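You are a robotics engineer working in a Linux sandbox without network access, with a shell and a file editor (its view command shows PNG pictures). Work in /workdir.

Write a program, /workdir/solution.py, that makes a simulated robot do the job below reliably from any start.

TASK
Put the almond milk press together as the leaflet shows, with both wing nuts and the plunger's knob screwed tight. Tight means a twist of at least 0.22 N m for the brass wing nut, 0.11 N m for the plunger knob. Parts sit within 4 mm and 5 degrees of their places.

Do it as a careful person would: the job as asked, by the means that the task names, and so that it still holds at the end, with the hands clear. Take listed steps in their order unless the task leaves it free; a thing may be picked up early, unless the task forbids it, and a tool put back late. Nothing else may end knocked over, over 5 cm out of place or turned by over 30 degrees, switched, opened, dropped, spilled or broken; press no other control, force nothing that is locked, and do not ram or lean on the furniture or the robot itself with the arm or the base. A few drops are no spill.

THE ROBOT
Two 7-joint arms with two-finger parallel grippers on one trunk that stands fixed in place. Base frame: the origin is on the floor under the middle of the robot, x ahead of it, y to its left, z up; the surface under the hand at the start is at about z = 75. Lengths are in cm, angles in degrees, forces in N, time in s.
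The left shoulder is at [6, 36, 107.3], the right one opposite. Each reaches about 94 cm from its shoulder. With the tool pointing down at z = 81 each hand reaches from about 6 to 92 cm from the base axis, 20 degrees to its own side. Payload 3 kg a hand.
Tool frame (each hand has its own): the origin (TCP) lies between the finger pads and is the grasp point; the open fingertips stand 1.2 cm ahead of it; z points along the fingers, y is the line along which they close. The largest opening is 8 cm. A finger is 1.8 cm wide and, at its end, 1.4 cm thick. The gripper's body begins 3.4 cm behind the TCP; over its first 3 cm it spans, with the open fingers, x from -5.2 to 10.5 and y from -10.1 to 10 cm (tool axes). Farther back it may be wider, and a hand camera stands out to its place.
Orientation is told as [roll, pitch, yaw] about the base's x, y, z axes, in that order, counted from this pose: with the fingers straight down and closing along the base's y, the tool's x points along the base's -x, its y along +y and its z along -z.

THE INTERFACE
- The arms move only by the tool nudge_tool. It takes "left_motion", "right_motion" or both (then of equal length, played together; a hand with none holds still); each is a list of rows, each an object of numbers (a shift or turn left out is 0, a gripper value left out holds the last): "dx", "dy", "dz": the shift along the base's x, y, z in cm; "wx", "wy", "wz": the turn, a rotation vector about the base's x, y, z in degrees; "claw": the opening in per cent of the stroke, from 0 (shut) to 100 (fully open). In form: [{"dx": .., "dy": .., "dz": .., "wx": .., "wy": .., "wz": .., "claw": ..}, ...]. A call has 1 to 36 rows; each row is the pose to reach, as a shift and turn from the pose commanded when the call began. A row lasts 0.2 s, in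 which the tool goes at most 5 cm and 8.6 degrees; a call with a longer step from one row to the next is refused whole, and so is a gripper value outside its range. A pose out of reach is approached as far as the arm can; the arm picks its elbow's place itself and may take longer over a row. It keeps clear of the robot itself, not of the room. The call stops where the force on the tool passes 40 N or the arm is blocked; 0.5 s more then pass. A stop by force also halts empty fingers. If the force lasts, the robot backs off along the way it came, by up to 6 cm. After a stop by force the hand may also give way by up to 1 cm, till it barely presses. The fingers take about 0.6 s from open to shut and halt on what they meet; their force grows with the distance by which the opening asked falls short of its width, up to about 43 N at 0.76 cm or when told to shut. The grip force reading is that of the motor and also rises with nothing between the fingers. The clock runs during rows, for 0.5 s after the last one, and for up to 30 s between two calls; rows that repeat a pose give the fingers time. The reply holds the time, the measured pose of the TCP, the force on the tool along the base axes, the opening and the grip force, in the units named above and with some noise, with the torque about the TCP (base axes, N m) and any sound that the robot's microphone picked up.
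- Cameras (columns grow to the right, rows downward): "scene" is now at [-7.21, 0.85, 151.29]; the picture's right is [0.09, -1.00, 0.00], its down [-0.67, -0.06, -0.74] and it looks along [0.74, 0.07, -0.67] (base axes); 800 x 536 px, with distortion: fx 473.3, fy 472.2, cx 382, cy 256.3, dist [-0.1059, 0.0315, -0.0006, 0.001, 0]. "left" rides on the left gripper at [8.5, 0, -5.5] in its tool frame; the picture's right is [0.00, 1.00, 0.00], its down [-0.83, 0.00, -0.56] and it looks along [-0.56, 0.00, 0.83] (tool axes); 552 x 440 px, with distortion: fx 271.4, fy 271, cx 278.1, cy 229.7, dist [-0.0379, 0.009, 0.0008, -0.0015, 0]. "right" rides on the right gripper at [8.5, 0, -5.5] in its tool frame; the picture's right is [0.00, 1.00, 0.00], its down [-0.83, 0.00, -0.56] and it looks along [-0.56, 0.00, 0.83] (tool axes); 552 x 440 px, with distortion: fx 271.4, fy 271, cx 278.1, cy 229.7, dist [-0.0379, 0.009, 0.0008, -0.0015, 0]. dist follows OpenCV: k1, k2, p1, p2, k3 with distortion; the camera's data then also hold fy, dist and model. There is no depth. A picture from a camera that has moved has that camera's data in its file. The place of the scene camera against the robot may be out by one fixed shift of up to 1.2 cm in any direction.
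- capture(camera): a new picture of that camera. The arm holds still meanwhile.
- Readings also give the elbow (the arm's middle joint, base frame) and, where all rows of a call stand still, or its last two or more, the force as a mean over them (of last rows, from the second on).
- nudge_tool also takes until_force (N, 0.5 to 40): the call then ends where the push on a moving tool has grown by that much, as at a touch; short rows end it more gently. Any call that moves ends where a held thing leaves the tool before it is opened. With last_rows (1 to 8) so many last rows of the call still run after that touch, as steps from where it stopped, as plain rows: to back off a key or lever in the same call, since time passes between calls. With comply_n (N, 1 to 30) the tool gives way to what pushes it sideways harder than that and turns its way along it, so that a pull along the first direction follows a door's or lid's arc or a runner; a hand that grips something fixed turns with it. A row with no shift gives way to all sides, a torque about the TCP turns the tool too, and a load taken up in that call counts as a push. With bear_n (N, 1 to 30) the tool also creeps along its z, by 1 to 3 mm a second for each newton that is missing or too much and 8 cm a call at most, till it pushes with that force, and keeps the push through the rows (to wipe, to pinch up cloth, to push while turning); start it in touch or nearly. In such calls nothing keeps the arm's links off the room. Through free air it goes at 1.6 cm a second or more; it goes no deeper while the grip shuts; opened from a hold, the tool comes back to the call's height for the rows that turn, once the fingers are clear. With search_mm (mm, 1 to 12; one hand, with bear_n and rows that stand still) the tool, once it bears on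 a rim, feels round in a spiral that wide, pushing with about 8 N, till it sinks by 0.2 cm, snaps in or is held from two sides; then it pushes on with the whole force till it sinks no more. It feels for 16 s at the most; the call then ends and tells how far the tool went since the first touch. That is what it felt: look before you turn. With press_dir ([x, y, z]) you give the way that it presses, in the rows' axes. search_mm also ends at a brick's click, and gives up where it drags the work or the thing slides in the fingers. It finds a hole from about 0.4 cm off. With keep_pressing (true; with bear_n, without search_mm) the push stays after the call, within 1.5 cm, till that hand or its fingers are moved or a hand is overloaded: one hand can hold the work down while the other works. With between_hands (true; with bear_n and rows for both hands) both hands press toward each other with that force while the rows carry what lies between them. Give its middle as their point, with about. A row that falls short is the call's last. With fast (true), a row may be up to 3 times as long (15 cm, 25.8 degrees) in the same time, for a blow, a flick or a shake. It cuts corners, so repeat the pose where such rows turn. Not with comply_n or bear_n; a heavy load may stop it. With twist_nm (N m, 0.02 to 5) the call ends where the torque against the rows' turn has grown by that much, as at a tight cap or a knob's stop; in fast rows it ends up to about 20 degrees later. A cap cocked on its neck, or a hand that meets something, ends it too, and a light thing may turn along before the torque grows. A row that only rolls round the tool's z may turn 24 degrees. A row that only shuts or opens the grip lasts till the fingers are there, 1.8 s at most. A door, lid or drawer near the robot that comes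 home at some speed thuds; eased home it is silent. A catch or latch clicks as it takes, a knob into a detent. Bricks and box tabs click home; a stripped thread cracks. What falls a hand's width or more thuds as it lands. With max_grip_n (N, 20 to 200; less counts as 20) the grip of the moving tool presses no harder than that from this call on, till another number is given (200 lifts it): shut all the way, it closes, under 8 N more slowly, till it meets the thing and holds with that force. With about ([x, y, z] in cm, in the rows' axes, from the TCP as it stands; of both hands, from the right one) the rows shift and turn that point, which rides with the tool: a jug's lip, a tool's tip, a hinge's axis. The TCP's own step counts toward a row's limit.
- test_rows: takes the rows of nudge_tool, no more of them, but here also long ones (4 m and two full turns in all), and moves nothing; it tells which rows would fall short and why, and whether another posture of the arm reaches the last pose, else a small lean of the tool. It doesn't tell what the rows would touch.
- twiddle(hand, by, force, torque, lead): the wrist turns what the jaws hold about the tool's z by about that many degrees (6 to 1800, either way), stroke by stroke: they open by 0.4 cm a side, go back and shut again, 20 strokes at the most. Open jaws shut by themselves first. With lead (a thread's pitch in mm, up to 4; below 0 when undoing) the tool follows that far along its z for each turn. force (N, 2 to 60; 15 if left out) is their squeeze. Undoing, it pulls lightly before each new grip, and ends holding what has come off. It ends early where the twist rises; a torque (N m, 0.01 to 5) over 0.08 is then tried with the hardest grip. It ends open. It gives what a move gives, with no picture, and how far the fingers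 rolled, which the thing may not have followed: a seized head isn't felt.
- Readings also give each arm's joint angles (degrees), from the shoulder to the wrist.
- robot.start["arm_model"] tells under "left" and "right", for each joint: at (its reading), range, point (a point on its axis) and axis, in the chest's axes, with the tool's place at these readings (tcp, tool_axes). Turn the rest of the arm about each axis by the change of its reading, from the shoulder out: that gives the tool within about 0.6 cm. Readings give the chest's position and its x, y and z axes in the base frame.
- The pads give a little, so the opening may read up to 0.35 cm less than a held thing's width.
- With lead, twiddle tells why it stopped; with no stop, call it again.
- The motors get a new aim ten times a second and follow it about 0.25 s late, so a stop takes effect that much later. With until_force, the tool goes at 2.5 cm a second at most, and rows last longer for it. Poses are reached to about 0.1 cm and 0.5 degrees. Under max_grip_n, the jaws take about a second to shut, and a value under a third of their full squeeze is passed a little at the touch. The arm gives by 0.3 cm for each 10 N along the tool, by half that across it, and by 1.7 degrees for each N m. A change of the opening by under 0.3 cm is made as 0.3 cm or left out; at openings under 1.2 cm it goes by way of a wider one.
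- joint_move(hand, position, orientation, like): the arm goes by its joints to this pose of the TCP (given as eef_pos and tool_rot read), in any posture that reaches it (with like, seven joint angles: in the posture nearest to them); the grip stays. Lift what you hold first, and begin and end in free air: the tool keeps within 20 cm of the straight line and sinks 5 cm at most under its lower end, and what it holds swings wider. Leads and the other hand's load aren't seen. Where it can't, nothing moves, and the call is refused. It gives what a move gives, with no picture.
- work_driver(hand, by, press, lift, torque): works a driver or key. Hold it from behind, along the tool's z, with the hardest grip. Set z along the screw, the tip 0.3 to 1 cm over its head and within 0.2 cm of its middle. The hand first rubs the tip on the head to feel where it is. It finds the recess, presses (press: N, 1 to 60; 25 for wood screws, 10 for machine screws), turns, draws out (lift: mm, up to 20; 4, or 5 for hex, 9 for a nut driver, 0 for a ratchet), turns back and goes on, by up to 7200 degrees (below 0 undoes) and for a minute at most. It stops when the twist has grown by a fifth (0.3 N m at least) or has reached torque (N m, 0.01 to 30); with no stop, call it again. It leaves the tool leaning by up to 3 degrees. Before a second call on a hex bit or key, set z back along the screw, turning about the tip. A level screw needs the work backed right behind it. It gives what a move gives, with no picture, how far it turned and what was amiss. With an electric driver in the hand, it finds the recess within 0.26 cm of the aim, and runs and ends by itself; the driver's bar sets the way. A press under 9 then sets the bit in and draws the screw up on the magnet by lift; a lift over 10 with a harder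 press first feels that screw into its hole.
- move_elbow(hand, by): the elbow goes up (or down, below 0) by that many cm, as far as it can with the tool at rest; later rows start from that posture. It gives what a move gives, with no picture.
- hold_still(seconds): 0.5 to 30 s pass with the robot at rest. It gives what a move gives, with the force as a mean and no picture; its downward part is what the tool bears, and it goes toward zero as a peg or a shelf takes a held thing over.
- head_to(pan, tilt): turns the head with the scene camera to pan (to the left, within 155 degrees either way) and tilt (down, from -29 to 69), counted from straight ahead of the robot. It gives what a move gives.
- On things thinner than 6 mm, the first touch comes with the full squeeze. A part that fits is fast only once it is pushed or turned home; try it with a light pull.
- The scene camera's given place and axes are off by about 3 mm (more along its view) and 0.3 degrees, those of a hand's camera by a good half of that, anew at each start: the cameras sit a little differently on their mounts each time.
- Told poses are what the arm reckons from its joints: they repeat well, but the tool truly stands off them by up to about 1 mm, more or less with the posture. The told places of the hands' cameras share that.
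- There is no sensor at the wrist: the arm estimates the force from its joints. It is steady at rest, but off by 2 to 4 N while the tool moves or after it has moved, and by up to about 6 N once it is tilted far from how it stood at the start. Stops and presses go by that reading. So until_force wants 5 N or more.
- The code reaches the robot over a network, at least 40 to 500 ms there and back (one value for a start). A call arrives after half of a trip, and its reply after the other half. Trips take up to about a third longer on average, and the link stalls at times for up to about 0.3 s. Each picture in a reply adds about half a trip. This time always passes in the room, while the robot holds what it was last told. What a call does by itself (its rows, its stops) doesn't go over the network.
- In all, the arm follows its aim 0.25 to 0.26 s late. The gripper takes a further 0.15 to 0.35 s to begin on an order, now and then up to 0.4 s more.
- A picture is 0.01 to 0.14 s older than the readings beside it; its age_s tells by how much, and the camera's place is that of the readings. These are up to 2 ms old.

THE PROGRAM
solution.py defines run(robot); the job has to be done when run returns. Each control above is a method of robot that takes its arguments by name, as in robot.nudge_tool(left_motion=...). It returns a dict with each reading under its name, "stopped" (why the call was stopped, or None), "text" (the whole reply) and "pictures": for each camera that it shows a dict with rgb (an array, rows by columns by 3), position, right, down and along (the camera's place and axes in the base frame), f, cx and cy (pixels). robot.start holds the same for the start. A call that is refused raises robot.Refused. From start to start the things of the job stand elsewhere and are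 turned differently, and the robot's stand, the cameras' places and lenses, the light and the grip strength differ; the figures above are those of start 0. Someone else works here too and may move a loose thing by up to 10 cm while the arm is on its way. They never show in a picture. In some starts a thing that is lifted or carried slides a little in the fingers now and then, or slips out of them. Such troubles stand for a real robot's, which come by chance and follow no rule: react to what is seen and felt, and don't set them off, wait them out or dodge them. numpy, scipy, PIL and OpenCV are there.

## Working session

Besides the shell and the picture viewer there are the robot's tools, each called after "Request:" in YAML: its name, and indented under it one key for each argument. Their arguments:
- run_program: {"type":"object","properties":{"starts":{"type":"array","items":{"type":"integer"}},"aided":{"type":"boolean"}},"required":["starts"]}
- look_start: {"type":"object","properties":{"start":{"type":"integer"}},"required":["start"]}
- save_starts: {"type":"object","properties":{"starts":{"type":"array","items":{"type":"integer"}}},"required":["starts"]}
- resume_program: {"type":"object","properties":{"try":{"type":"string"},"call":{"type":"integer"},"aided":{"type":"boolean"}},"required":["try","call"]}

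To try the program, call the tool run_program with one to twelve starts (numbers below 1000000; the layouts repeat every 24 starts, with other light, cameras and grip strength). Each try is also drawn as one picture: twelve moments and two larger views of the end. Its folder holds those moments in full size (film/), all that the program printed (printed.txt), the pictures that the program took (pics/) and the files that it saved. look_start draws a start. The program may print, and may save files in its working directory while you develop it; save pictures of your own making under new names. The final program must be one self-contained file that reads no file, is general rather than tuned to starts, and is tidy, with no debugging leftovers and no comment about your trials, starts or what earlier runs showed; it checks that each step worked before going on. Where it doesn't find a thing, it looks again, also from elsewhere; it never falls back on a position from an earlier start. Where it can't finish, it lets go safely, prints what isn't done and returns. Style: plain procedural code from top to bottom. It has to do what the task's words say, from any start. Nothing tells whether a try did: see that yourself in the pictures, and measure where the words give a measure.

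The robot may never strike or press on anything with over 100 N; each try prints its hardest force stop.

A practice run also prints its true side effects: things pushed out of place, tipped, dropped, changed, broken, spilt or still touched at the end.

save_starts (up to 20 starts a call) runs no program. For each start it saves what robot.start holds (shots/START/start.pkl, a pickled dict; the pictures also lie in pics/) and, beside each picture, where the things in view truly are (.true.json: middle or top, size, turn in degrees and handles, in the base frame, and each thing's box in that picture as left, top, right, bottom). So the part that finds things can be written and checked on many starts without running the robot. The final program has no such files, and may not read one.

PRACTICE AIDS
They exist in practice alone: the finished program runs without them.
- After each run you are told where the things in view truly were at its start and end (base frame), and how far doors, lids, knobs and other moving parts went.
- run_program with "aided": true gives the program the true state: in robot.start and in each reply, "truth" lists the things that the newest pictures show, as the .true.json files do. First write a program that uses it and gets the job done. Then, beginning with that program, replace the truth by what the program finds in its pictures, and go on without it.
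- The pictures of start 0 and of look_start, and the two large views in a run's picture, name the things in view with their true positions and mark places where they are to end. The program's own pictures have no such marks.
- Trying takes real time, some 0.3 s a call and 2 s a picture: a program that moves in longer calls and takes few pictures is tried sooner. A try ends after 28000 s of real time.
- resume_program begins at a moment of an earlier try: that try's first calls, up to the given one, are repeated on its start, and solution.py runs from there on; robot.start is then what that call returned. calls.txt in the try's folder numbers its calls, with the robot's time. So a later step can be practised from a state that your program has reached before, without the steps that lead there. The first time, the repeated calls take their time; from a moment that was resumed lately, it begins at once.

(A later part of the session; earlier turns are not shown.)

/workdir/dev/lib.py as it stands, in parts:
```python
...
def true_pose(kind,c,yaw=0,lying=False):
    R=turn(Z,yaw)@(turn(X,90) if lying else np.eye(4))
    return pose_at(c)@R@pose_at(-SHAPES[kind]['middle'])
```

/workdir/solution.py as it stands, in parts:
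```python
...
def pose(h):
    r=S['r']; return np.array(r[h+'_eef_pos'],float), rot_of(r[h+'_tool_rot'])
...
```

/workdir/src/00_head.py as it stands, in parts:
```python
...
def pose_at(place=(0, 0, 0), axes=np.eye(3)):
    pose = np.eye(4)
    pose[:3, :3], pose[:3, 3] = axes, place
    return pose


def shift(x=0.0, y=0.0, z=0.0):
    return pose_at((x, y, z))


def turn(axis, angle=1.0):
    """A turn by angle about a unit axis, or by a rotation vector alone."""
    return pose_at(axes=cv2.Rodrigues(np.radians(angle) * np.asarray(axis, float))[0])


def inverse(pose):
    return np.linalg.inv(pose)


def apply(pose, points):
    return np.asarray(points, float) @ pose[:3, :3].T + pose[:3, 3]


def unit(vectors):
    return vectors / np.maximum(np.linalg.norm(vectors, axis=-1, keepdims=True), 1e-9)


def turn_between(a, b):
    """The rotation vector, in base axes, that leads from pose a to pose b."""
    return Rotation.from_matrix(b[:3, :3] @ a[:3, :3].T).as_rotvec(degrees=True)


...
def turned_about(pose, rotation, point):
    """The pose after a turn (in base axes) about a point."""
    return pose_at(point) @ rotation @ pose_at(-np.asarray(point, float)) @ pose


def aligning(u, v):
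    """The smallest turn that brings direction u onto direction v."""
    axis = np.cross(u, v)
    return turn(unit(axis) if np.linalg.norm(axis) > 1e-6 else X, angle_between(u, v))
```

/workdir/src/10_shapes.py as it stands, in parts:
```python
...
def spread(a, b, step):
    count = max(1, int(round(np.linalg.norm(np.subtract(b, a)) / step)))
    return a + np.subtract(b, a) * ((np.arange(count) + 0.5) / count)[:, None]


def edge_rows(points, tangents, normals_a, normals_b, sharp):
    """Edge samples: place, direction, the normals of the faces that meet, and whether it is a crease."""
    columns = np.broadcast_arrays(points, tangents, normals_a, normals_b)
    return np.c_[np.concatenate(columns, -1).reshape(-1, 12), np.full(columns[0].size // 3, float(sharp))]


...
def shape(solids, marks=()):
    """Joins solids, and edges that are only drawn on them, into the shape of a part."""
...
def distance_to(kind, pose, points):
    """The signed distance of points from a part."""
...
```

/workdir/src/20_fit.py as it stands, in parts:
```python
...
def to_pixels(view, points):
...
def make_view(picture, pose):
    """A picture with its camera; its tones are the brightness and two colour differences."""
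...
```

View /workdir/pics/a.png

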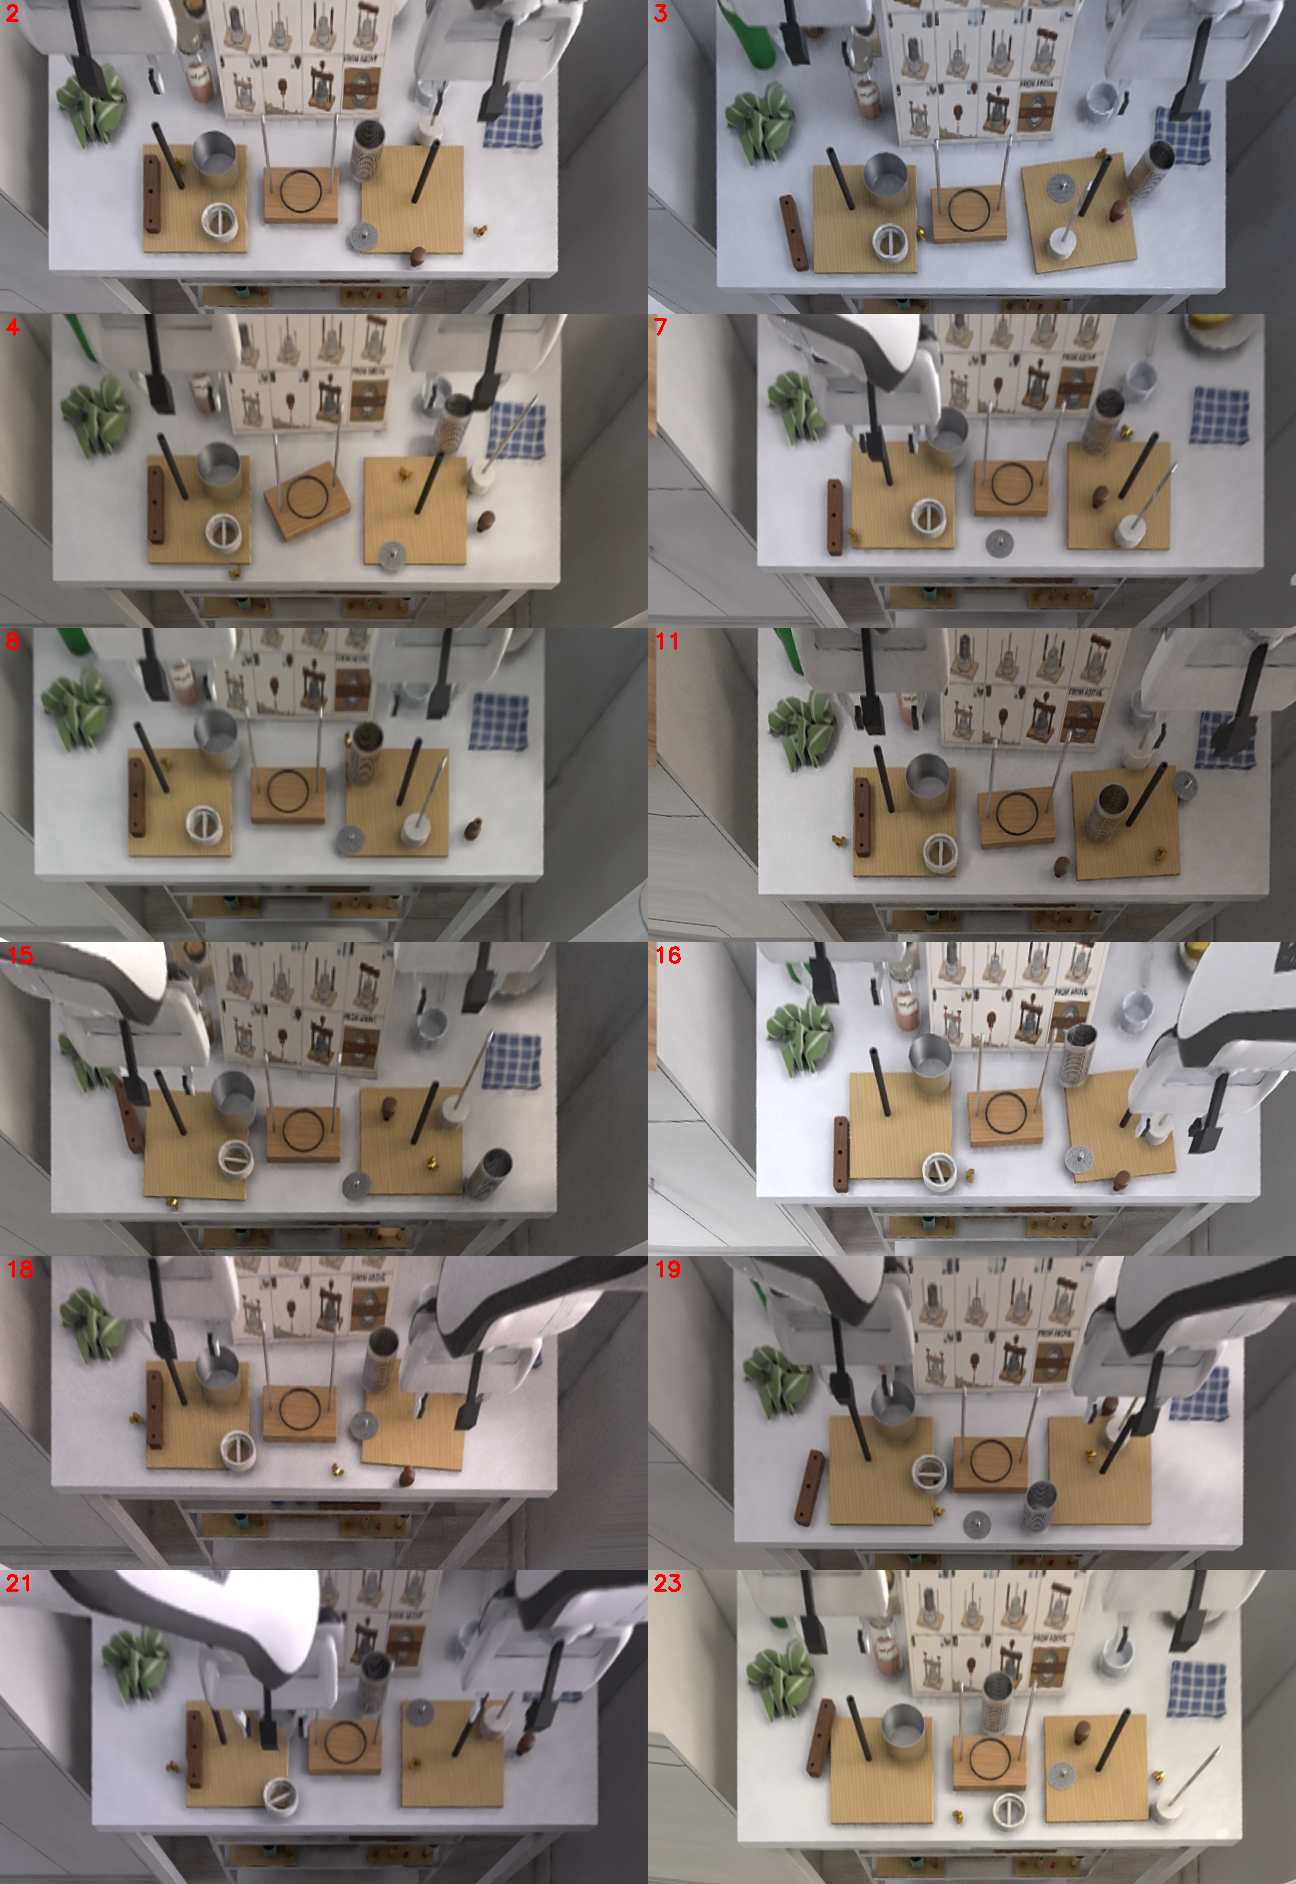

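```bash
cd /workdir/src && cat > 30_arm.py <<'E'


# ---------------------------------------------------------------- the arm and the hand

DOWN = np.diag([-1.0, 1.0, -1.0, 1.0])
SIDE = dict(left=1, right=-1)
UPPER_ARM, FOREARM, WRIST_OFFSET, WRIST_TO_TCP = 32.66, 39.28, 8.8, 20.7
FULL_OPENING = 8.0


def balls(xs, ys, zs, radius):
    return np.array([(x, y, z, radius) for x in xs for y in ys for z in zs], float)


FINGER = np.vstack([balls((-0.6, 0, 0.6), (0.3, 1.1), (-0.3, 0.3, 0.9), 0.3), balls((-0.5, 0.5), (1.45,), (-1.4,), 0.5),
                    balls((-0.3, 0.3), (1.7,), (-2.6,), 0.8)])
HAND_BODY = np.vstack([balls((-1.1, 1.1), np.linspace(-9.3, 9.3, 14), (-4.3,), 0.9),
                       balls((0,), np.linspace(-8.2, 8.2, 10), (-6.2, -9), 2.1),
                       balls((-4.8, -3.3), (-1.3, 0, 1.3), (-4.95, -6.3, -7.7), 0.5),
                       balls((9.1,), (0,), (-6.4,), 2.1), balls((4, 6), (0,), (-8.5,), 1.0),
                       balls((-2.2, 2.2), (-2.2, 2.2), (-12.5,), 1.7), balls((0,), (-7, 7), (-13,), 2.3),
                       balls((0,), (0,), (-15, -19, -23, -27), 4.7)])


def hand_balls(opening):
    """The hand as balls (x, y, z, radius) in the tool's frame."""
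    finger = FINGER + (0, opening / 2, 0, 0)
    return np.vstack([finger, finger * (1, -1, 1, 1), HAND_BODY])


def posture(hand, poses):
    """How the arm stands, elbow up, for each of some tool poses."""
    shoulder = np.array([6, 36 * SIDE[hand], 107.3])
    pointing = poses[:, :3, 2]
    hub = poses[:, :3, 3] - WRIST_TO_TCP * pointing

    def square_to(vectors, axes):
        return unit(vectors - axes * np.sum(vectors * axes, 1, keepdims=True))

    def signed_angle(a, b, axes):
        return np.degrees(np.arctan2(np.sum(np.cross(a, b) * axes, 1), np.sum(a * b, 1)))

    outward = square_to(hub - shoulder + 20 * Z, pointing)
    for _ in range(8):
        wrist = hub - WRIST_OFFSET * outward
        span = np.linalg.norm(wrist - shoulder, axis=1, keepdims=True)
        ahead = (wrist - shoulder) / span
        above = square_to(Z, ahead)
        cosine = np.clip((UPPER_ARM ** 2 + span ** 2 - FOREARM ** 2) / (2 * UPPER_ARM * span), -1, 1)
        elbow = shoulder + UPPER_ARM * (cosine * ahead + np.sqrt(1 - cosine ** 2) * above)
        hinge = np.cross(above, ahead)
        forearm = unit(unit(wrist - elbow) + 0.215 * np.cross(hinge, unit(wrist - elbow)))
        outward = unit(outward + 2 * square_to(forearm, pointing))
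    bend_axis = np.cross(outward, pointing)
    roll = SIDE[hand] * signed_angle(-poses[:, :3, 0], outward, pointing)
    return dict(span=span[:, 0], wrist=wrist, forearm=forearm, inward=-SIDE[hand] * bend_axis,
                swing=signed_angle(hinge, bend_axis, forearm), bend=signed_angle(forearm, pointing, bend_axis),
                roll=(roll + 225) % 360 - 225)


def strain(hand, poses):
    """0 where the arm is at ease, 1 and more where it is out of reach or at a joint's limit."""
    arm = posture(hand, poses)
    return np.max([0 * arm["span"], (arm["span"] - 65) / 6.2, (34 - arm["span"]) / 8, (45 - arm["bend"]) / 25,
                   (arm["bend"] - 135) / 25, (np.abs(arm["swing"]) - 70) / 45, (np.abs(arm["roll"] + 45) - 110) / 40], 0)


def arm_balls(hand, poses, opening):
    """The centres of the balls of hand, wrist and forearm for each pose, and their radii."""
    arm, local = posture(hand, poses), hand_balls(opening)
    links = np.array([(0, 0, 5.8), (0, 4, 5.8), (0, 8, 5.6), (8, 8, 5), (16, 6, 5.5), (24, 0, 6.5)])
    centres = (arm["wrist"][:, None] - links[:, :1] * arm["forearm"][:, None] + links[:, 1:2] * arm["inward"][:, None])
    return np.concatenate([carried(poses, local[:, :3]), centres], 1), np.r_[local[:, 3], links[:, 2]]


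def carried(poses, points):
    return points @ poses[:, :3, :3].transpose(0, 2, 1) + poses[:, None, :3, 3]
E
cat > 40_robot.py <<'E'


# ---------------------------------------------------------------- driving the robot

CAMERA_MOUNT = shift(8.5, 0, -5.5) @ turn(Y, -34.24) @ turn(Z, 90)
PAD_EDGES = [((0.96, 4.15, 0.91), (0.96, 4.8, 0.91)), ((0.96, 4.883, 0.8), (0.96, 4.883, -0.35)),
             ((0.76, 4.8, -0.556), (-0.54, 4.8, -0.556)), ((-0.49, 4.15, -0.725), (-0.49, 4.65, -0.725))]
SHAPES["pads"] = dict(shape([], [edge_rows(spread(np.multiply(a, mirror), np.multiply(b, mirror), 0.07),
                                           unit(np.subtract(b, a) * mirror), X, X, True)
                                 for a, b in PAD_EDGES for mirror in ((1, 1, 1), (1, -1, 1))]),
                      middle=CAMERA_MOUNT[:3, 3], radius=0)

# The latest readings, and what has been measured about the cameras and the pose readings.
READING = {}
CAMERA_FIX = {}
READING_BIAS = {}


def command(robot, name, **arguments):
    reply = getattr(robot, name)(**arguments)
    READING.update(reply)
    return reply


def read_pose(hand):
    axes = Rotation.from_euler("xyz", READING[hand + "_tool_rot"], degrees=True).as_matrix()
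    return pose_at(READING[hand + "_eef_pos"], axes) @ DOWN


def offset_between(a, b):
    return np.r_[b[:3, 3] - a[:3, 3], turn_between(a, b)]


def offset_by(pose, offset):
    return shift(*offset[:3]) @ turned_about(pose, turn(offset[3:]), pose[:3, 3])


def tool_pose(hand):
    """The tool's pose in the frame that the hand's camera reports in."""
    return offset_by(read_pose(hand), np.mean(READING_BIAS[hand][-6:], 0))


def opening_of(hand):
    return READING[hand + "_grip_width"]


def camera_pose(picture):
    axes = np.array([picture["right"], picture["down"], picture["along"]], float).T
    return pose_at(picture["position"], Rotation.from_matrix(axes).as_matrix())


def calibrate_hand_camera(hand, picture):
    """Finds how the camera sits on its mount from where it sees the open fingers' pads."""
    view = make_view(picture, CAMERA_MOUNT)
    tries = [fit("pads", pose_at(start), [view], slack=(0.3, 0.3, 0.3, 0.17, 0.17, 0.17), anchor=np.eye(4))
             for start in 0.2 * np.r_[np.eye(3), -np.eye(3)]]
    pads, score = max(tries, key=lambda result: result[1])
    CAMERA_FIX[hand] = inverse(pads) @ CAMERA_MOUNT
    return score


def hand_view(hand, picture, opening):
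    tool = camera_pose(picture) @ inverse(CAMERA_MOUNT)
    view = dict(make_view(picture, tool @ CAMERA_FIX[hand]), tool=tool)
    pad = itertools.product((-0.95, 0.95), (-0.05, 1.5), (-0.65, 1.25))
    stem = itertools.product((-1.1, 1.1), (0.6, 2.6), (-3.4, -2.0))
    neck = itertools.product((-1.0, 1.0), (0.8, 1.5), (-0.6,))
    for block in (np.array(list(pad)), np.array([*stem, *neck])):
        for side in (1, -1):
            corners = to_pixels(view, apply(tool, (block + (0, opening / 2, 0)) * (1, side, 1)))
            cv2.fillConvexPoly(view["free"], cv2.convexHull(corners.astype(np.int32)), 0)
    view["free"] = cv2.erode(view["free"], np.ones((3, 3), np.uint8))
    return view


def look(robot, hand):
    picture = robot.capture(camera=hand)["pictures"][hand]
    view = hand_view(hand, picture, opening_of(hand))
    READING_BIAS[hand].append(offset_between(read_pose(hand), view["tool"]))
    return view


def line_between(a, b, step=3.0, turn_step=7.0, wind=0):
    """Poses from a (left out) to b; wind adds whole turns about the tool's z."""
    swing = aligning(a[:3, 2], b[:3, 2])
    roll = turn_between(np.eye(4), inverse(swing @ a) @ b)[2] + 360 * wind
    swing = turn_between(np.eye(4), swing)
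    travel = b[:3, 3] - a[:3, 3]
    count = int(np.ceil(max(np.linalg.norm(travel) / step, np.hypot(np.linalg.norm(swing), roll) / turn_step, 1)))
    return [pose_at(a[:3, 3] + part * travel, (turn(swing, part) @ a @ turn(Z, roll * part))[:3, :3])
            for part in np.arange(1, count + 1) / count]


def rows_for(start, poses, opening=None):
    rows = [dict(zip(("dx", "dy", "dz", "wx", "wy", "wz"), map(float, offset_between(start, pose)))) for pose in poses]
    if opening is not None:
        rows = [dict(row, claw=float(np.clip(100 * opening / FULL_OPENING, 0, 100))) for row in rows]
    return rows


def follow(robot, hand, poses, opening=None, **options):
    """Plays a path; gives the reason if it was stopped."""
    start = tool_pose(hand)
    for first in range(0, len(poses), 22):
        piece = poses[first:first + 22]
        stopped = command(robot, "nudge_tool", **{hand + "_motion": rows_for(start, piece, opening)}, **options)["stopped"]
        if stopped:
            return stopped
        start = piece[-1]
    return None


def move(robot, hand, target, step=3.0, opening=None, **options):
    return follow(robot, hand, line_between(tool_pose(hand), target, step), opening, **options)


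def set_jaws(robot, hand, opening, **options):
    command(robot, "nudge_tool", **{hand + "_motion": rows_for(np.eye(4), [np.eye(4)] * 2, opening)}, **options)
    return opening_of(hand)
E
cd ../dev; cat > build.sh <<'E'
#!/bin/bash
# build.sh [extra file]: concatenates the sources (and a trial script) into solution.py
cat /workdir/src/*.py "$@" > /workdir/solution.py
E
chmod +x build.sh; python3 - <<'E'
from lib import *
print(CAMERA_MOUNT)
for h,p,r,j in [('left',[57.02,20.43,106.39],[0,0,0],[11.2,-2.0,5.7,122.0,0.2,60.0,16.8]),('right',[55.64,-28.52,108.3],[0,0,0],[5.2,-8.2,3.3,126.2,0.5,62.0,8.2]),('right',[44.97,-4.94,104.98],[-0.2,-45.2,89.8],[32.9,-13.1,-2.0,143.7,63.6,42.2,-105.8]),('right',[45,-5,105],[0,40,0],[23.1,14.1,7.8,103.1,18.0,97.9,28.1]),('right',[45,-5,105],[0,-60,0],[-25.1,-37.4,62.9,149.6,-75.3,7.1,119.6]),('right',[87.96,-3.5,102.4],[0,-28,0],0),('left',[86.45,31.5,81],[0,0,0],0)]:
    T=(pose_at(p,Rotation.from_euler('xyz',r,degrees=True).as_matrix())@DOWN)[None]
    a=posture(h,T); print(h,{k:v[0].round(1) for k,v in a.items()},j,strain(h,T))
E
```

```text
[[ 0.    -0.827 -0.563  8.5  ]
 [ 1.     0.     0.     0.   ]
 [ 0.    -0.563  0.827 -5.5  ]
 [ 0.     0.     0.     1.   ]]
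left {'span': np.float64(48.7), 'wrist': array([ 48.6,  23. , 127.1]), 'forearm': array([ 0.8, -0.3, -0.5]), 'inward': array([-0.3, -1. , -0. ]), 'swing': np.float64(0.0), 'bend': np.float64(60.0), 'roll': np.float64(17.0)} [11.2, -2.0, 5.7, 122.0, 0.2, 60.0, 16.8] [0.]
right {'span': np.float64(46.7), 'wrist': array([ 46.9, -29.8, 129. ]), 'forearm': array([ 0.9,  0.1, -0.5]), 'inward': array([-0.1,  1. ,  0. ]), 'swing': np.float64(0.0), 'bend': np.float64(62.0), 'roll': np.float64(8.6)} [5.2, -8.2, 3.3, 126.2, 0.5, 62.0, 8.2] [0.]
right {'span': np.float64(38.0), 'wrist': array([ 36.4, -17.9, 121.3]), 'forearm': array([ 0.7,  0.4, -0.7]), 'inward': array([0.3, 0.7, 0.7]), 'swing': np.float64(64.0), 'bend': np.float64(42.4), 'roll': np.float64(-105.9)} [32.9, -13.1, -2.0, 143.7, 63.6, 42.2, -105.8] [0.103]
right {'span': np.float64(56.7), 'wrist': array([ 52.3,  -9. , 125.9]), 'forearm': array([ 0.8,  0.4, -0.5]), 'inward': array([-0.3,  0.9,  0.3]), 'swing': np.float64(19.1), 'bend': np.float64(98.5), 'roll': np.float64(27.0)} [23.1, 14.1, 7.8, 103.1, 18.0, 97.9, 28.1] [0.]
right {'span': np.float64(35.5), 'wrist': array([ 29.5, -12.3, 119.5]), 'forearm': array([ 0.5,  0.5, -0.7]), 'inward': array([-0.4, -0.6, -0.7]), 'swing': np.float64(-95.3), 'bend': np.float64(38.1), 'roll': np.float64(123.4)} [-25.1, -37.4, 62.9, 149.6, -75.3, 7.1, 119.6] [1.46]
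right {'span': np.float64(71.9), 'wrist': array([ 71.4,  -7.6, 117. ]), 'forearm': array([ 0.9,  0.4, -0.1]), 'inward': array([-0.4,  0.9, -0.2]), 'swing': np.float64(-12.6), 'bend': np.float64(59.3), 'roll': np.float64(27.5)} 0 [1.117]
left {'span': np.float64(72.0), 'wrist': array([ 77.7,  32. , 101.7]), 'forearm': array([ 1. , -0.1, -0.3]), 'inward': array([-0.1, -1. , -0. ]), 'swing': np.float64(0.0), 'bend': np.float64(73.4), 'roll': np.float64(3.2)} 0 [1.128]
```

```bash
cd /workdir/dev; cat > x0.py <<'E'

import pickle
np.set_printoptions(suppress=True,precision=2,linewidth=160)
LOG=[]
def begin(robot):
    READING.update(robot.start)
    for h in HANDS:
        pic=robot.start['pictures'].get(h) if 'arm_model' in robot.start else None
        if pic is not None:
            print('calib',h,calibrate_hand_camera(h,pic),offset_between(CAMERA_MOUNT,CAMERA_FIX[h]))
            READING_BIAS[h]=[offset_between(read_pose(h),camera_pose(pic)@inverse(CAMERA_MOUNT))]
    if not CAMERA_FIX:
        d=pickle.loads(FIXED); CAMERA_FIX.update(d[0]); READING_BIAS.update(d[1])
    pickle.dump((CAMERA_FIX,READING_BIAS),open('fix.pkl','wb'))
def snap(robot,h,tag):
    if h=='scene':
        r=robot.capture(camera='scene'); pic=r['pictures']['scene']; v=make_view(pic,camera_pose(pic))
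    else:
        r=robot.capture(camera=h); pic=r['pictures'][h]; v=hand_view(h,pic,opening_of(h)); READING_BIAS[h].append(offset_between(read_pose(h),v['tool']))
    LOG.append(dict(tag=tag,hand=h,pic=pic,pose=v['pose'],tool=v.get('tool'),opening=opening_of(h) if h!='scene' else 0,truth=r.get('truth')))
    pickle.dump(LOG,open('log.pkl','wb'))
    return v
def tr(name):
    return [(t['centre'],t['yaw'],t['tilt']) for t in READING.get('truth',[]) if name in t['name']]
def status(h,tag):
    r=READING; print(tag,'t',r['time_s'],'p',tool_pose(h)[:3,3],'F',r[h+'_ft_force'],'M',r[h+'_moment'],'w',r[h+'_grip_width'],'g',r[h+'_gripper_force'],'stop',r['stopped'],[ (k,v) for k,v in r.items() if 'sound' in k or 'heard' in k])
def down(p,yaw=0,lean=0,roll=0):
    return pose_at(p)@turn(Z,yaw)@turn(X,roll)@turn(Y,lean)@DOWN
def at_z(T,z):
    T=T.copy(); T[2,3]=z; return T
def over(robot,h,T,z=100,opening=None):
    a=tool_pose(h); up=at_z(a,max(z,a[2,3])); b=at_z(T,z)
    ra,rb=posture(h,np.array([up,b]))['roll']
    best=None
    for w in (0,1,-1):
        path=line_between(up,b,wind=w); rr=posture(h,np.array([up]+path))['roll']
        if np.abs(np.diff(rr)).max()<60: best=path; break
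    s=follow(robot,h,(line_between(a,up) if up[2,3]>a[2,3]+.3 else [])+best,opening)
    if s: print('STOP',s)
def exact(robot,h,T,step=2):
    move(robot,h,T,step)
    for _ in range(2):
        e=offset_between(tool_pose(h),T)
        if np.linalg.norm(e[:3])<.04 and np.linalg.norm(e[3:])<.2: break
        move(robot,h,T)
    return offset_between(tool_pose(h),T)
def pick(robot,h,T,opening,tag,z=100):
    over(robot,h,T,z,opening); move(robot,h,shift(z=5)@T); snap(robot,h,tag+' pre')
    print('err',exact(robot,h,T)); set_jaws(robot,h,0); status(h,tag+' gripped')
    move(robot,h,shift(z=4)@T,1); status(h,tag+' lifted'); snap(robot,h,tag+' held')
def put(robot,h,T,opening,tag,hover=2,z=100,extra=.5):
    over(robot,h,T,z); print('err',exact(robot,h,shift(z=hover)@T)); snap(robot,h,tag+' hover'); status(h,tag+' hover')
    move(robot,h,shift(z=-extra)@T,.5,until_force=6); status(h,tag+' down'); print('   short by',tool_pose(h)[2,3]-T[2,3])
    set_jaws(robot,h,opening); move(robot,h,shift(z=5)@tool_pose(h),1.5); snap(robot,h,tag+' placed')
E
cat > x1.py <<'E'
def run(robot):
    begin(robot)
    over(robot,'left',down((40,50,108)),108); over(robot,'right',down((40,-50,108)),108)
    snap(robot,'scene','start')
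    B=np.array([70,0,76.8])
    pick(robot,'left',down((75.6-5.45,22.7,80.2),90,roll=0)@turn(X,0),2.5,'bowl')
    put(robot,'left',down((70-5.45,0,81.0),90),2.0,'bowl'); print(tr('bowl'))
    pick(robot,'left',down((55.4,4.1,76.5),122-180-90+0),2.0,'stand') if 0 else None
    pick(robot,'left',down((55.4,4.1,76.5),-58+90),2.0,'stand') if STAND90 else pick(robot,'left',down((55.4,4.1,76.5),-58),2.0,'stand')
    put(robot,'left',down((70,0,78.5),-30),1.8,'stand',hover=4.5); print(tr('stand'))
    over(robot,'left',down((40,50,108)),108)
    pick(robot,'right',down((56.1,-39.3,77.6),0),3,'disc')
    put(robot,'right',down((70,0,80.0),30),2.5,'disc',hover=3.5); print(tr('disc'))
    pick(robot,'right',down((82.2,-10.7-3.75,82.1),0,lean=-0),2.2,'cyl') if 0 else pick(robot,'right',down((82.2-3.75*.5,-10.7-3.75*.866,82.1),-30),2.2,'cyl')
    put(robot,'right',down((70-3.75*.5,-3.75*.866,85.7),-30),2.0,'cyl',hover=3.5) if 0 else put(robot,'right',down((70-3.75,0,85.7),-90),2.0,'cyl',hover=3.5); print(tr('cyl'))
    pick(robot,'right',down((79.4,-34,90.3),0),3,'plunger')
    put(robot,'right',down((70,0,92.9),0),3,'plunger',hover=8.5,z=110,extra=1); print(tr('plunger'))
    pick(robot,'right',down((68.3,-30,87.8),0),3.5,'sleeve')
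    put(robot,'right',down((70,-7.8,88.6),-90),3.5,'sleeve',hover=17,z=107); print(tr('sleeve'))
    over(robot,'right',down((40,-50,108)),108)
    pick(robot,'left',down((71.8,33,87.8),0),3.5,'sleeve')
    put(robot,'left',down((70,7.8,88.6),90),3.5,'sleeve',hover=17,z=107); print(tr('sleeve'))
    over(robot,'left',down((40,50,108)),108)
    snap(robot,'scene','end')
STAND90=True
E
python3 - <<'E'
s=open('/workdir/dev/x1.py').read()
s=s.replace("    pick(robot,'left',down((55.4,4.1,76.5),122-180-90+0),2.0,'stand') if 0 else None\n","")
s=s.replace("pick(robot,'left',down((55.4,4.1,76.5),-58+90),2.0,'stand') if STAND90 else ","")
s=s.replace("pick(robot,'right',down((82.2,-10.7-3.75,82.1),0,lean=-0),2.2,'cyl') if 0 else ","").replace("put(robot,'right',down((70-3.75*.5,-3.75*.866,85.7),-30),2.0,'cyl',hover=3.5) if 0 else ","").replace("STAND90=True\n","")
open('/workdir/dev/x1.py','w').write(s)
E
cd /workdir/dev; python3 - <<'E'
from lib import *
exec(open('x0.py').read())
# clearance check of the hand-written poses against the true scene
W=[('base',true_pose('base',[70,0,84],-90)),('sleeve',shift(71.8,33,76)),('sleeve',shift(68.3,-30,76)),('plunger',shift(79.4,-34,76)),('knob',shift(68.5,-39.7,76))]
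for h,T,w in [('left',down((70.15,22.7,80.2),90),2.5),('left',down((64.55,0,81),90),2),('left',down((55.4,4.1,76.5),-58),2),('left',down((70,0,78.5),-30),2),('left',down((70,0,78.5),-55),2),('right',down((56.1,-39.3,77.6),0),3),('right',down((70,0,80),30),2.5),('right',down((70,0,80),55),2.5),('right',down((82.2-3.75*.5,-10.7-3.75*.866,82.1),-30),2.2),('right',down((66.25,0,85.7),-90),2),('right',down((79.4,-34,90.3),0),3),('right',down((70,0,92.9),0),3),('right',down((70,-7.8,88.6),-90),3.5),('right',down((70,-7.8,88.6),90),3.5)]:
    c,r=arm_balls(h,np.array([shift(z=z)@T for z in (0,2,4,7,10)]),w)
    print(h,T[:3,3],[round(float((distance_to(k,p,c)-r).min()),1) for k,p in W],strain(h,T[None]))
E
```

```text
left [70.15 22.7  80.2 ] [3.3, 4.2, 40.7, 45.9, 50.4] [0.92]
left [64.55  0.   81.  ] [2.9, 27.5, 18.3, 26.4, 28.3] [1.41]
left [55.4  4.1 76.5] [3.1, 23.0, 30.1, 38.5, 39.2] [0.73]
left [70.   0.  78.5] [0.5, 22.7, 19.7, 27.2, 29.2] [0.02]
left [70.   0.  78.5] [0.5, 23.5, 22.6, 29.3, 32.0] [0.02]
right [ 56.1 -39.3  77.6] [20.8, 62.7, 9.3, 17.9, 6.2] [1.05]
right [70.  0. 80.] [1.3, 23.3, 20.3, 24.6, 29.7] [0.]
right [70.  0. 80.] [2.0, 26.4, 19.9, 26.5, 29.7] [0.]
right [ 80.33 -13.95  82.1 ] [0.4, 37.8, 8.9, 10.4, 17.8] [0.62]
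right [66.25  0.   85.7 ] [1.4, 22.2, 24.4, 30.5, 34.7] [1.4]
right [ 79.4 -34.   90.3] [18.2, 56.9, 6.7, 1.0, 12.7] [0.]
right [70.   0.  92.9] [3.5, 23.5, 20.7, 25.2, 32.6] [0.]
right [70.  -7.8 88.6] [-0.2, 29.7, 16.9, 22.2, 28.4] [1.22]
right [70.  -7.8 88.6] [-0.2, 35.4, 11.7, 17.4, 23.8] [0.]
```

```bash
cd /workdir/src && cat > 50_plan.py <<'E'


# ---------------------------------------------------------------- planning grasps and routes

TABLE = 75.0
SWEEP = (0, 1.2, 3, 5.5, 9, 13, 17)

# The pose of each thing that has been found, by name; a name begins with the thing's kind.
WORLD = {}


def kind_of(name):
    return name.split()[0]


def gaps_to_world(centres, radii, skip=()):
    """How far each ball is from the table and from all known things."""
    radii = np.broadcast_to(radii, centres.shape[:-1])
    gaps = centres[..., 2] - TABLE - radii
    for name, pose in WORLD.items():
        form = SHAPES[kind_of(name)]
        near = np.linalg.norm(centres - apply(pose, form["middle"]), axis=-1) - radii < form["radius"] + 3
        if name not in skip and near.any():
            gaps[near] = np.minimum(gaps[near], distance_to(kind_of(name), pose, centres[near]) - radii[near])
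    return gaps


def pose_costs(hand, poses, opening, rise, skip=()):
    """The cost of coming down to each tool pose from rise above it; infinite where it can't be done."""
    effort = np.maximum(strain(hand, poses), strain(hand, shift(z=rise) @ poses))
    local = hand_balls(opening)
    lowest = (poses[:, 2, :3] @ local[:, :3].T + poses[:, 2, 3:] - local[:, 3]).min(1)
    costs = np.full(len(poses), np.inf)
    able = np.flatnonzero((effort < 1) & (lowest > TABLE + 0.08))
    fingers = 2 * len(FINGER)
    room = np.full(len(poses), 3.0)
    for height in SWEEP:
        if len(able):
            gaps = gaps_to_world(*arm_balls(hand, shift(z=height) @ poses[able], opening), skip)
            room[able] = np.minimum(room[able], gaps[:, fingers:].min(1))
            able = able[(gaps[:, :fingers].min(1) > 0.08) & (room[able] > 0.3)]
    costs[able] = 2 * effort[able] ** 2 + 0.25 * (3 - room[able]) ** 2
    return costs


def grasps(point, closing, pointing, width, opening, leans, cost=0.0):
    """Tool poses in a part's frame that have the pads' middle at point, leaning about the closing line."""
    found = []
    for side, lean in itertools.product((1, -1), leans):
        across, ahead = side * unit(np.array(closing, float)), unit(np.array(pointing, float))
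        pose = pose_at(point, np.array([np.cross(across, ahead), across, ahead]).T) @ turn(Y, lean) @ shift(z=-0.35)
        found.append(dict(pose=pose, width=width, opening=opening, lean=lean, cost=cost + (min(abs(lean), 45) / 25) ** 2))
    return found


LEANS = (0, -12, 12, -24, 24, -36, 36)
ANY_LEAN = range(-180, 180, 6)
GRASPS = dict(
    bowl=grasps((5.41, 0, 3.8), (1, 0, -0.144), (-0.144, 0, -1), 0.18, 2.4, LEANS),
    stand=grasps((0, 0, 1.15), Y, -Z, 0.8, 2.0, LEANS[:3]) + grasps((0, 0, 1.55), Y, -Z, 0.8, 2.0, LEANS[:5], 1),
    disc=grasps((0, 0, 1.3), Y, -Z, 1.3, 3.0, LEANS[:1]) + grasps((0, 0, 1.5), Y, -Z, 1.3, 3.0, LEANS[1:]),
    cylinder=grasps((3.76, 0, 6.65), X, -Z, 0.25, 2.4, LEANS),
    plunger=grasps((0, 0, 14.3), Y, -Z, 1.0, 3.0, LEANS + (-48, 48)),
    sleeve=grasps((0, 0, 11.95), Y, -Z, 1.7, 3.6, LEANS + (-48, 48)),
    crossbar=grasps((3.7, 0, 1.1), Y, -Z, 3.6, 5.4, LEANS[:1]) + grasps((3.7, 0, 1.3), Y, -Z, 3.6, 5.4, LEANS[1:]),
    nut=grasps((0, 0, 1.6), X, -Z, 3.7, 5.2, ANY_LEAN),
    knob=grasps((0, 0, 2.6), X, -Z, 4.0, 5.8, ANY_LEAN),
)
ANY_TURN = np.array([turn(Z, angle) for angle in range(0, 360, 15)])
HALF_TURN = ANY_TURN[::12]


def look_alikes(kind):
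    """The turns that leave a part looking the same."""
    return HALF_TURN if kind in ("stand", "crossbar", "nut", "base") else ANY_TURN


def best_tool_poses(hand, name, pose, turns, options, rise):
    """For each grasp, the best tool pose on a part at pose (in any of the turns), and its cost."""
    before = WORLD.get(name)
    WORLD[name] = pose
    tools = np.array([pose @ turns @ grasp["pose"] for grasp in options])
    costs = pose_costs(hand, tools.reshape(-1, 4, 4), options[0]["opening"], rise).reshape(tools.shape[:2])
    WORLD[name] = before
    best = np.arange(len(options)), costs.argmin(1)
    return tools[best], costs[best]


def within_reach(hand, poses):
    """The poses, drawn toward the shoulder as far as the arm needs."""
    poses = np.array(poses)
    for _ in range(3):
        arm = posture(hand, poses)
        back = unit(((6, 36 * SIDE[hand], 0) - arm["wrist"]) * (1, 1, 0))
        poses[:, :3, 3] += back * np.maximum(arm["span"] - 71.3, 0)[:, None]
    return poses


def outline_points(kind):
    edges = SHAPES[kind]["edges"]
    return edges[np.linspace(0, len(edges) - 1, 120).astype(int), :3]


def at_height(pose, height):
    return shift(z=height - pose[2, 3]) @ pose


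def route(hand, start, goal, opening, load=None):
    """A path up from start, across and down to goal, with as much room as can be had.

    load is the name of a held part and its pose in the tool's frame.
    """
    cargo = apply(load[1], outline_points(kind_of(load[0]))) if load else np.zeros((0, 3))
    skip = [load[0]] if load else []
    points = np.vstack([hand_balls(opening)[:, :3], cargo])
    hang = max(pose[2, 3] - apply(pose, points)[:, 2].min() for pose in (start, goal))
    floor = max(start[2, 3], goal[2, 3])
    heights = sorted({max(floor, TABLE + height + hang) for height in (0, 10, 16, 21, 26, 31)})
    if np.linalg.norm(goal[:2, 3] - start[:2, 3]) > 12:
        heights = [height for height in heights if height - hang > TABLE + 20] + heights[::-1]
    best = (-np.inf, None)
    for back, height, wind in itertools.product((0, 12, 24), heights, (0, 1, -1)):
        corners = [start, at_height(start, height), at_height(goal, height), goal]
        if back:
            corners[2:2] = [shift(-back) @ corners[1], shift(-back) @ corners[2]]
        legs = [line_between(a, b, wind=wind * (index == len(corners) // 2 - 1))
                for index, (a, b) in enumerate(zip(corners, corners[1:]))]
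        path = within_reach(hand, [start] + sum(legs, []))
        if np.abs(np.diff(posture(hand, path)["roll"])).max() > 90:
            continue
        room = gaps_to_world(*arm_balls(hand, path, opening), skip).min(1)
        if load:
            room = np.minimum(room, gaps_to_world(carried(path, cargo), 0.0, skip).min(1))
        # Straight above its ends the path needs no more room than was asked of the ends themselves.
        aside = np.min([np.linalg.norm(path[:, :2, 3] - end[:2, 3], axis=1)
                        + [np.linalg.norm(turn_between(end, pose)) / 8 for pose in path] for end in (start, goal)], 0)
        spare = np.min(room - np.minimum(aside - 0.5, 2.5)) - 3 * max(0, strain(hand, path).max() - 1.1)
        if spare > best[0]:
            best = (spare, path[1:])
        if spare >= 0:
            break
    return best
E
cat > /workdir/dev/x1.py <<'E'
def travel(robot,h,T,opening=None,load=None):
    spare,path=route(h,tool_pose(h),T,opening or opening_of(h),load)
    if spare<0: print('tight route',spare)
    P=[tool_pose(h)]
    for p in path: P+=line_between(P[-1],p,4.5,8)
    s=follow(robot,h,P[1:],opening)
    if s: print('STOP',s)
def park(robot,h): travel(robot,h,down((40,52*SIDE[h],108)))
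def transfer(robot,name,goal,rise,turns=ANY_TURN,hands=HANDS,extra=.5):
    k=kind_of(name); opts=GRASPS[k]; best=(np.inf,)
    for h in hands:
        a,ca=best_tool_poses(h,name,WORLD[name],look_alikes(k),opts,5)
        b,cb=best_tool_poses(h,name,goal,turns,opts,rise)
        c=ca+cb+[g['cost'] for g in opts]; i=c.argmin()
        if c[i]<best[0]: best=(c[i],h,opts[i],a[i],b[i])
    c,h,g,a,b=best; print('==',name,h,'cost',c,'lean',g['lean'],rpy(a),rpy(b))
    other='left' if h=='right' else 'right'
    if abs(tool_pose(other)[1,3])<50: park(robot,other)
    travel(robot,h,shift(z=5)@a,g['opening']); snap(robot,h,name+' pre')
    print('err',exact(robot,h,a)); set_jaws(robot,h,0); status(h,name+' gripped')
    move(robot,h,shift(z=4)@a,1); status(h,name+' lifted'); snap(robot,h,name+' held')
    travel(robot,h,shift(z=rise)@b,None,(name,inverse(g['pose'])))
    print('err',exact(robot,h,shift(z=rise)@b)); snap(robot,h,name+' hover'); status(h,name+' hover')
    move(robot,h,shift(z=-extra)@b,.5,until_force=6); status(h,name+' down'); print('   short by',tool_pose(h)[2,3]-b[2,3])
    set_jaws(robot,h,g['opening']); move(robot,h,shift(z=6)@tool_pose(h),1.5); snap(robot,h,name+' placed')
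    WORLD[name]=b@inverse(g['pose'])
    print([(t['name'],t['centre'],t['tilt']) for t in READING['truth'] if abs(t['centre'][0]-70)<3 and abs(t['centre'][1])<10])
def rpy(T): return Rotation.from_matrix((T@DOWN)[:3,:3]).as_euler('xyz',degrees=True).round()
B=shift(70,0,75)@turn(Z,-90)
def world6():
    WORLD.update({'base':B,'bowl':shift(75.6,22.7,76),'stand':shift(55.4,4.1,75)@turn(Z,122),'disc':shift(56.1,-39.3,76),'cylinder':shift(82.2,-10.7,75),'plunger':shift(79.4,-34,76),'sleeve 1':shift(71.8,33,76),'sleeve 2':shift(68.3,-30,76),'crossbar':shift(68.8,40.5,76),'knob':shift(68.5,-39.7,76),'board 1':shift(68.8,29.5,75)@turn(Z,90),'board 2':shift(68.8,-29.5,75)@turn(Z,90)})
def run(robot):
    begin(robot); world6()
    park(robot,'left'); park(robot,'right')
    snap(robot,'scene','start')
    transfer(robot,'bowl',B@shift(z=1.8),1.5)
    transfer(robot,'stand',B@shift(z=2.0),5)
    transfer(robot,'disc',B@shift(z=3.4),3.5)
    transfer(robot,'cylinder',B@shift(z=3.6),3.5)
    transfer(robot,'plunger',B@shift(z=3.6),8.5,extra=.5)
    transfer(robot,'sleeve 2',B@shift(POST_X,0,1.8+1.0),16.2,extra=0)
    transfer(robot,'sleeve 1',B@shift(-POST_X,0,1.8+1.0),16.2,extra=0)
    WORLD['sleeve 1'][2,3]=WORLD['sleeve 2'][2,3]=76.8
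    transfer(robot,'crossbar',B@shift(0,0,14.6),8.5,HALF_TURN)
    park(robot,'left'); park(robot,'right')
    snap(robot,'scene','end')
    travel(robot,'left',down((56,3,100),0,-15)); snap(robot,'left','all')
E
cd /workdir/dev; ./build.sh x0.py x1.py
```

```text
(no output)
```

Request:
run_program:
  starts: [6]
  aided: true

```text
start 6: the program ran to its end; ended at 241 s after 156 calls; force stops 0; side effects: none; picture: runs/008_start6/film.png
truly, at the start (base frame, cm): press base middle [70.0, 0.0, 84.0], turned -90.0 degrees; milk bowl middle [75.6, 22.7, 78.2], turned -90.0 degrees; white sieve stand middle [55.4, 4.1, 76.0], turned 122.0 degrees; sieve disc middle [56.1, -39.3, 76.8], turned 148.0 degrees; perforated cylinder middle [82.2, -10.7, 78.7], turned -5.0 degrees; plunger middle [79.4, -34.0, 84.4], turned -44.0 degrees; walnut crossbar middle [68.8, 40.5, 76.8], turned 0.0 degrees; black spacer sleeve middle [71.8, 33.0, 82.4], turned -90.0 degrees; black spacer sleeve middle [68.3, -30.0, 82.4], turned -90.0 degrees; plunger knob middle [68.5, -39.7, 77.8], turned 23.0 degrees; brass wing nut middle [52.8, 38.8, 75.7], turned -58.0 degrees; brass wing nut middle [51.3, -22.9, 75.8], turned -74.0 degrees; drying board middle [68.8, 29.5, 76.5], turned -90.0 degrees; drying board middle [68.8, -29.5, 76.5], turned -90.0 degrees; lid middle [98.5, 27.5, 84.9], turned -75.0 degrees; press leaflet middle [99.1, -0.5, 88.3], turned -89.0 degrees
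truly, at the end (base frame, cm): press base middle [70.0, 0.0, 84.0], turned -90.0 degrees; milk bowl middle [70.0, 0.0, 79.4], turned -120.0 degrees; white sieve stand middle [70.1, 0.1, 78.6], turned 60.0 degrees; perforated cylinder middle [70.0, 0.1, 82.7], turned -36.0 degrees; plunger middle [70.1, 0.0, 87.4], turned -74.0 degrees; walnut crossbar middle [70.1, 0.1, 92.4], turned -90.0 degrees; black spacer sleeve middle [70.1, 7.8, 83.6], turned -180.0 degrees; black spacer sleeve middle [70.0, -7.7, 83.6], turned -120.0 degrees; plunger knob middle [68.5, -39.7, 77.8], turned 23.0 degrees; brass wing nut middle [52.8, 38.8, 75.7], turned -58.0 degrees; brass wing nut middle [51.3, -22.9, 75.8], turned -74.0 degrees; drying board middle [68.8, 29.5, 76.5], turned -90.0 degrees; drying board middle [68.8, -29.5, 76.5], turned -90.0 degrees
None []
   short by -0.006884574065310289
[('press base', [70.0, 0.0, 84.0], 0), ('milk bowl', [70.0, 0.0, 79.4], 0), ('white sieve stand', [70.1, 0.1, 78.6], 0), ('sieve disc', [70.1, 0.0, 79.6], 0), ('perforated cylinder', [70.0, 0.1, 82.7], 0), ('plunger', [70.1, 0.0, 87.4], 0), ('black spacer sleeve', [70.0, -7.7, 83.6], 0)]
== sleeve 1 left cost 1.1980843507644339 lean 0 [0. 0. 0.] [  0.   0. -90.]
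err [-0.05 -0.1  -0.   -0.11  0.05  0.22]
sleeve 1 gripped t 182.4 p [71.85 33.11 88.3 ] F [-0.5, -0.1, 0.9] M [0.08, -0.1, -0.06] w 1.69 g 34.9 stop None []
sleeve 1 lifted t 183.8 p [71.71 32.91 92.32] F [-0.4, -0.7, -0.7] M [0.06, -0.03, -0.25] w 1.69 g 34.8 stop None []
err [-0.03  0.   -0.02  0.1  -0.15  0.23]
sleeve 1 hover t 190.9 p [ 70.03   7.8  106.33] F [0.0, -0.7, 0.9] M [0.16, 0.02, -0.15] w 1.69 g 34.8 stop None []
sleeve 1 down t 198.9 p [69.92  7.74 90.13] F [1.3, -1.1, 0.8] M [0.1, -0.02, 0.03] w 1.69 g 34.5 stop None []
   short by 0.029966342481841934
[('press base', [70.0, 0.0, 84.0], 0), ('milk bowl', [70.0, 0.0, 79.4], 0), ('white sieve stand', [70.1, 0.1, 78.6], 0), ('sieve disc', [70.1, 0.0, 79.6], 0), ('perforated cylinder', [70.0, 0.1, 82.7], 0), ('plunger', [70.1, 0.0, 87.4], 0), ('black spacer sleeve', [70.1, 7.8, 83.6], 0), ('black spacer sleeve', [70.0, -7.7, 83.6], 0)]
== crossbar left cost 1.2207610474275423 lean 0 [0. 0. 0.] [  0.   0. -90.]
err [-0.04 -0.   -0.04  0.01 -0.12  0.23]
crossbar gripped t 211.0 p [72.55 40.5  77.48] F [0.3, -0.3, 0.1] M [0.16, -0.24, -0.22] w 3.55 g 34.3 stop None []
crossbar lifted t 212.4 p [72.43 40.55 81.49] F [1.8, 0.6, -1.3] M [0.03, 0.09, -0.23] w 3.55 g 35.5 stop None []
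err [-0.01  0.03 -0.   -0.19  0.16  0.32]
crossbar hover t 221.0 p [70.   -3.72 99.56] F [1.2, -2.3, -0.9] M [0.25, 0.03, -0.07] w 3.55 g 34.4 stop None []
crossbar down t 224.9 p [69.97 -3.69 93.08] F [0.6, 1.5, 0.4] M [-0.3, 0.08, 0.1] w 3.55 g 34.8 stop stopped in row 16 (left hand): the force on the tool changed by as much as was asked; the commanded pose now lies on the row's line, as far along as the tool got []
   short by 2.0273474235150672
[('press base', [70.0, 0.0, 84.0], 0), ('milk bowl', [70.0, 0.0, 79.4], 0), ('white sieve stand', [70.1, 0.1, 78.6], 0), ('sieve disc', [70.1, 0.0, 79.6], 0), ('perforated cylinder', [70.0, 0.1, 82.7], 0), ('plunger', [70.1, 0.0, 87.4], 0), ('walnut crossbar', [70.1, 0.1, 92.4], 0), ('black spacer sleeve', [70.1, 7.8, 83.6], 0), ('black spacer sleeve', [70.0, -7.7, 83.6], 0)]
```

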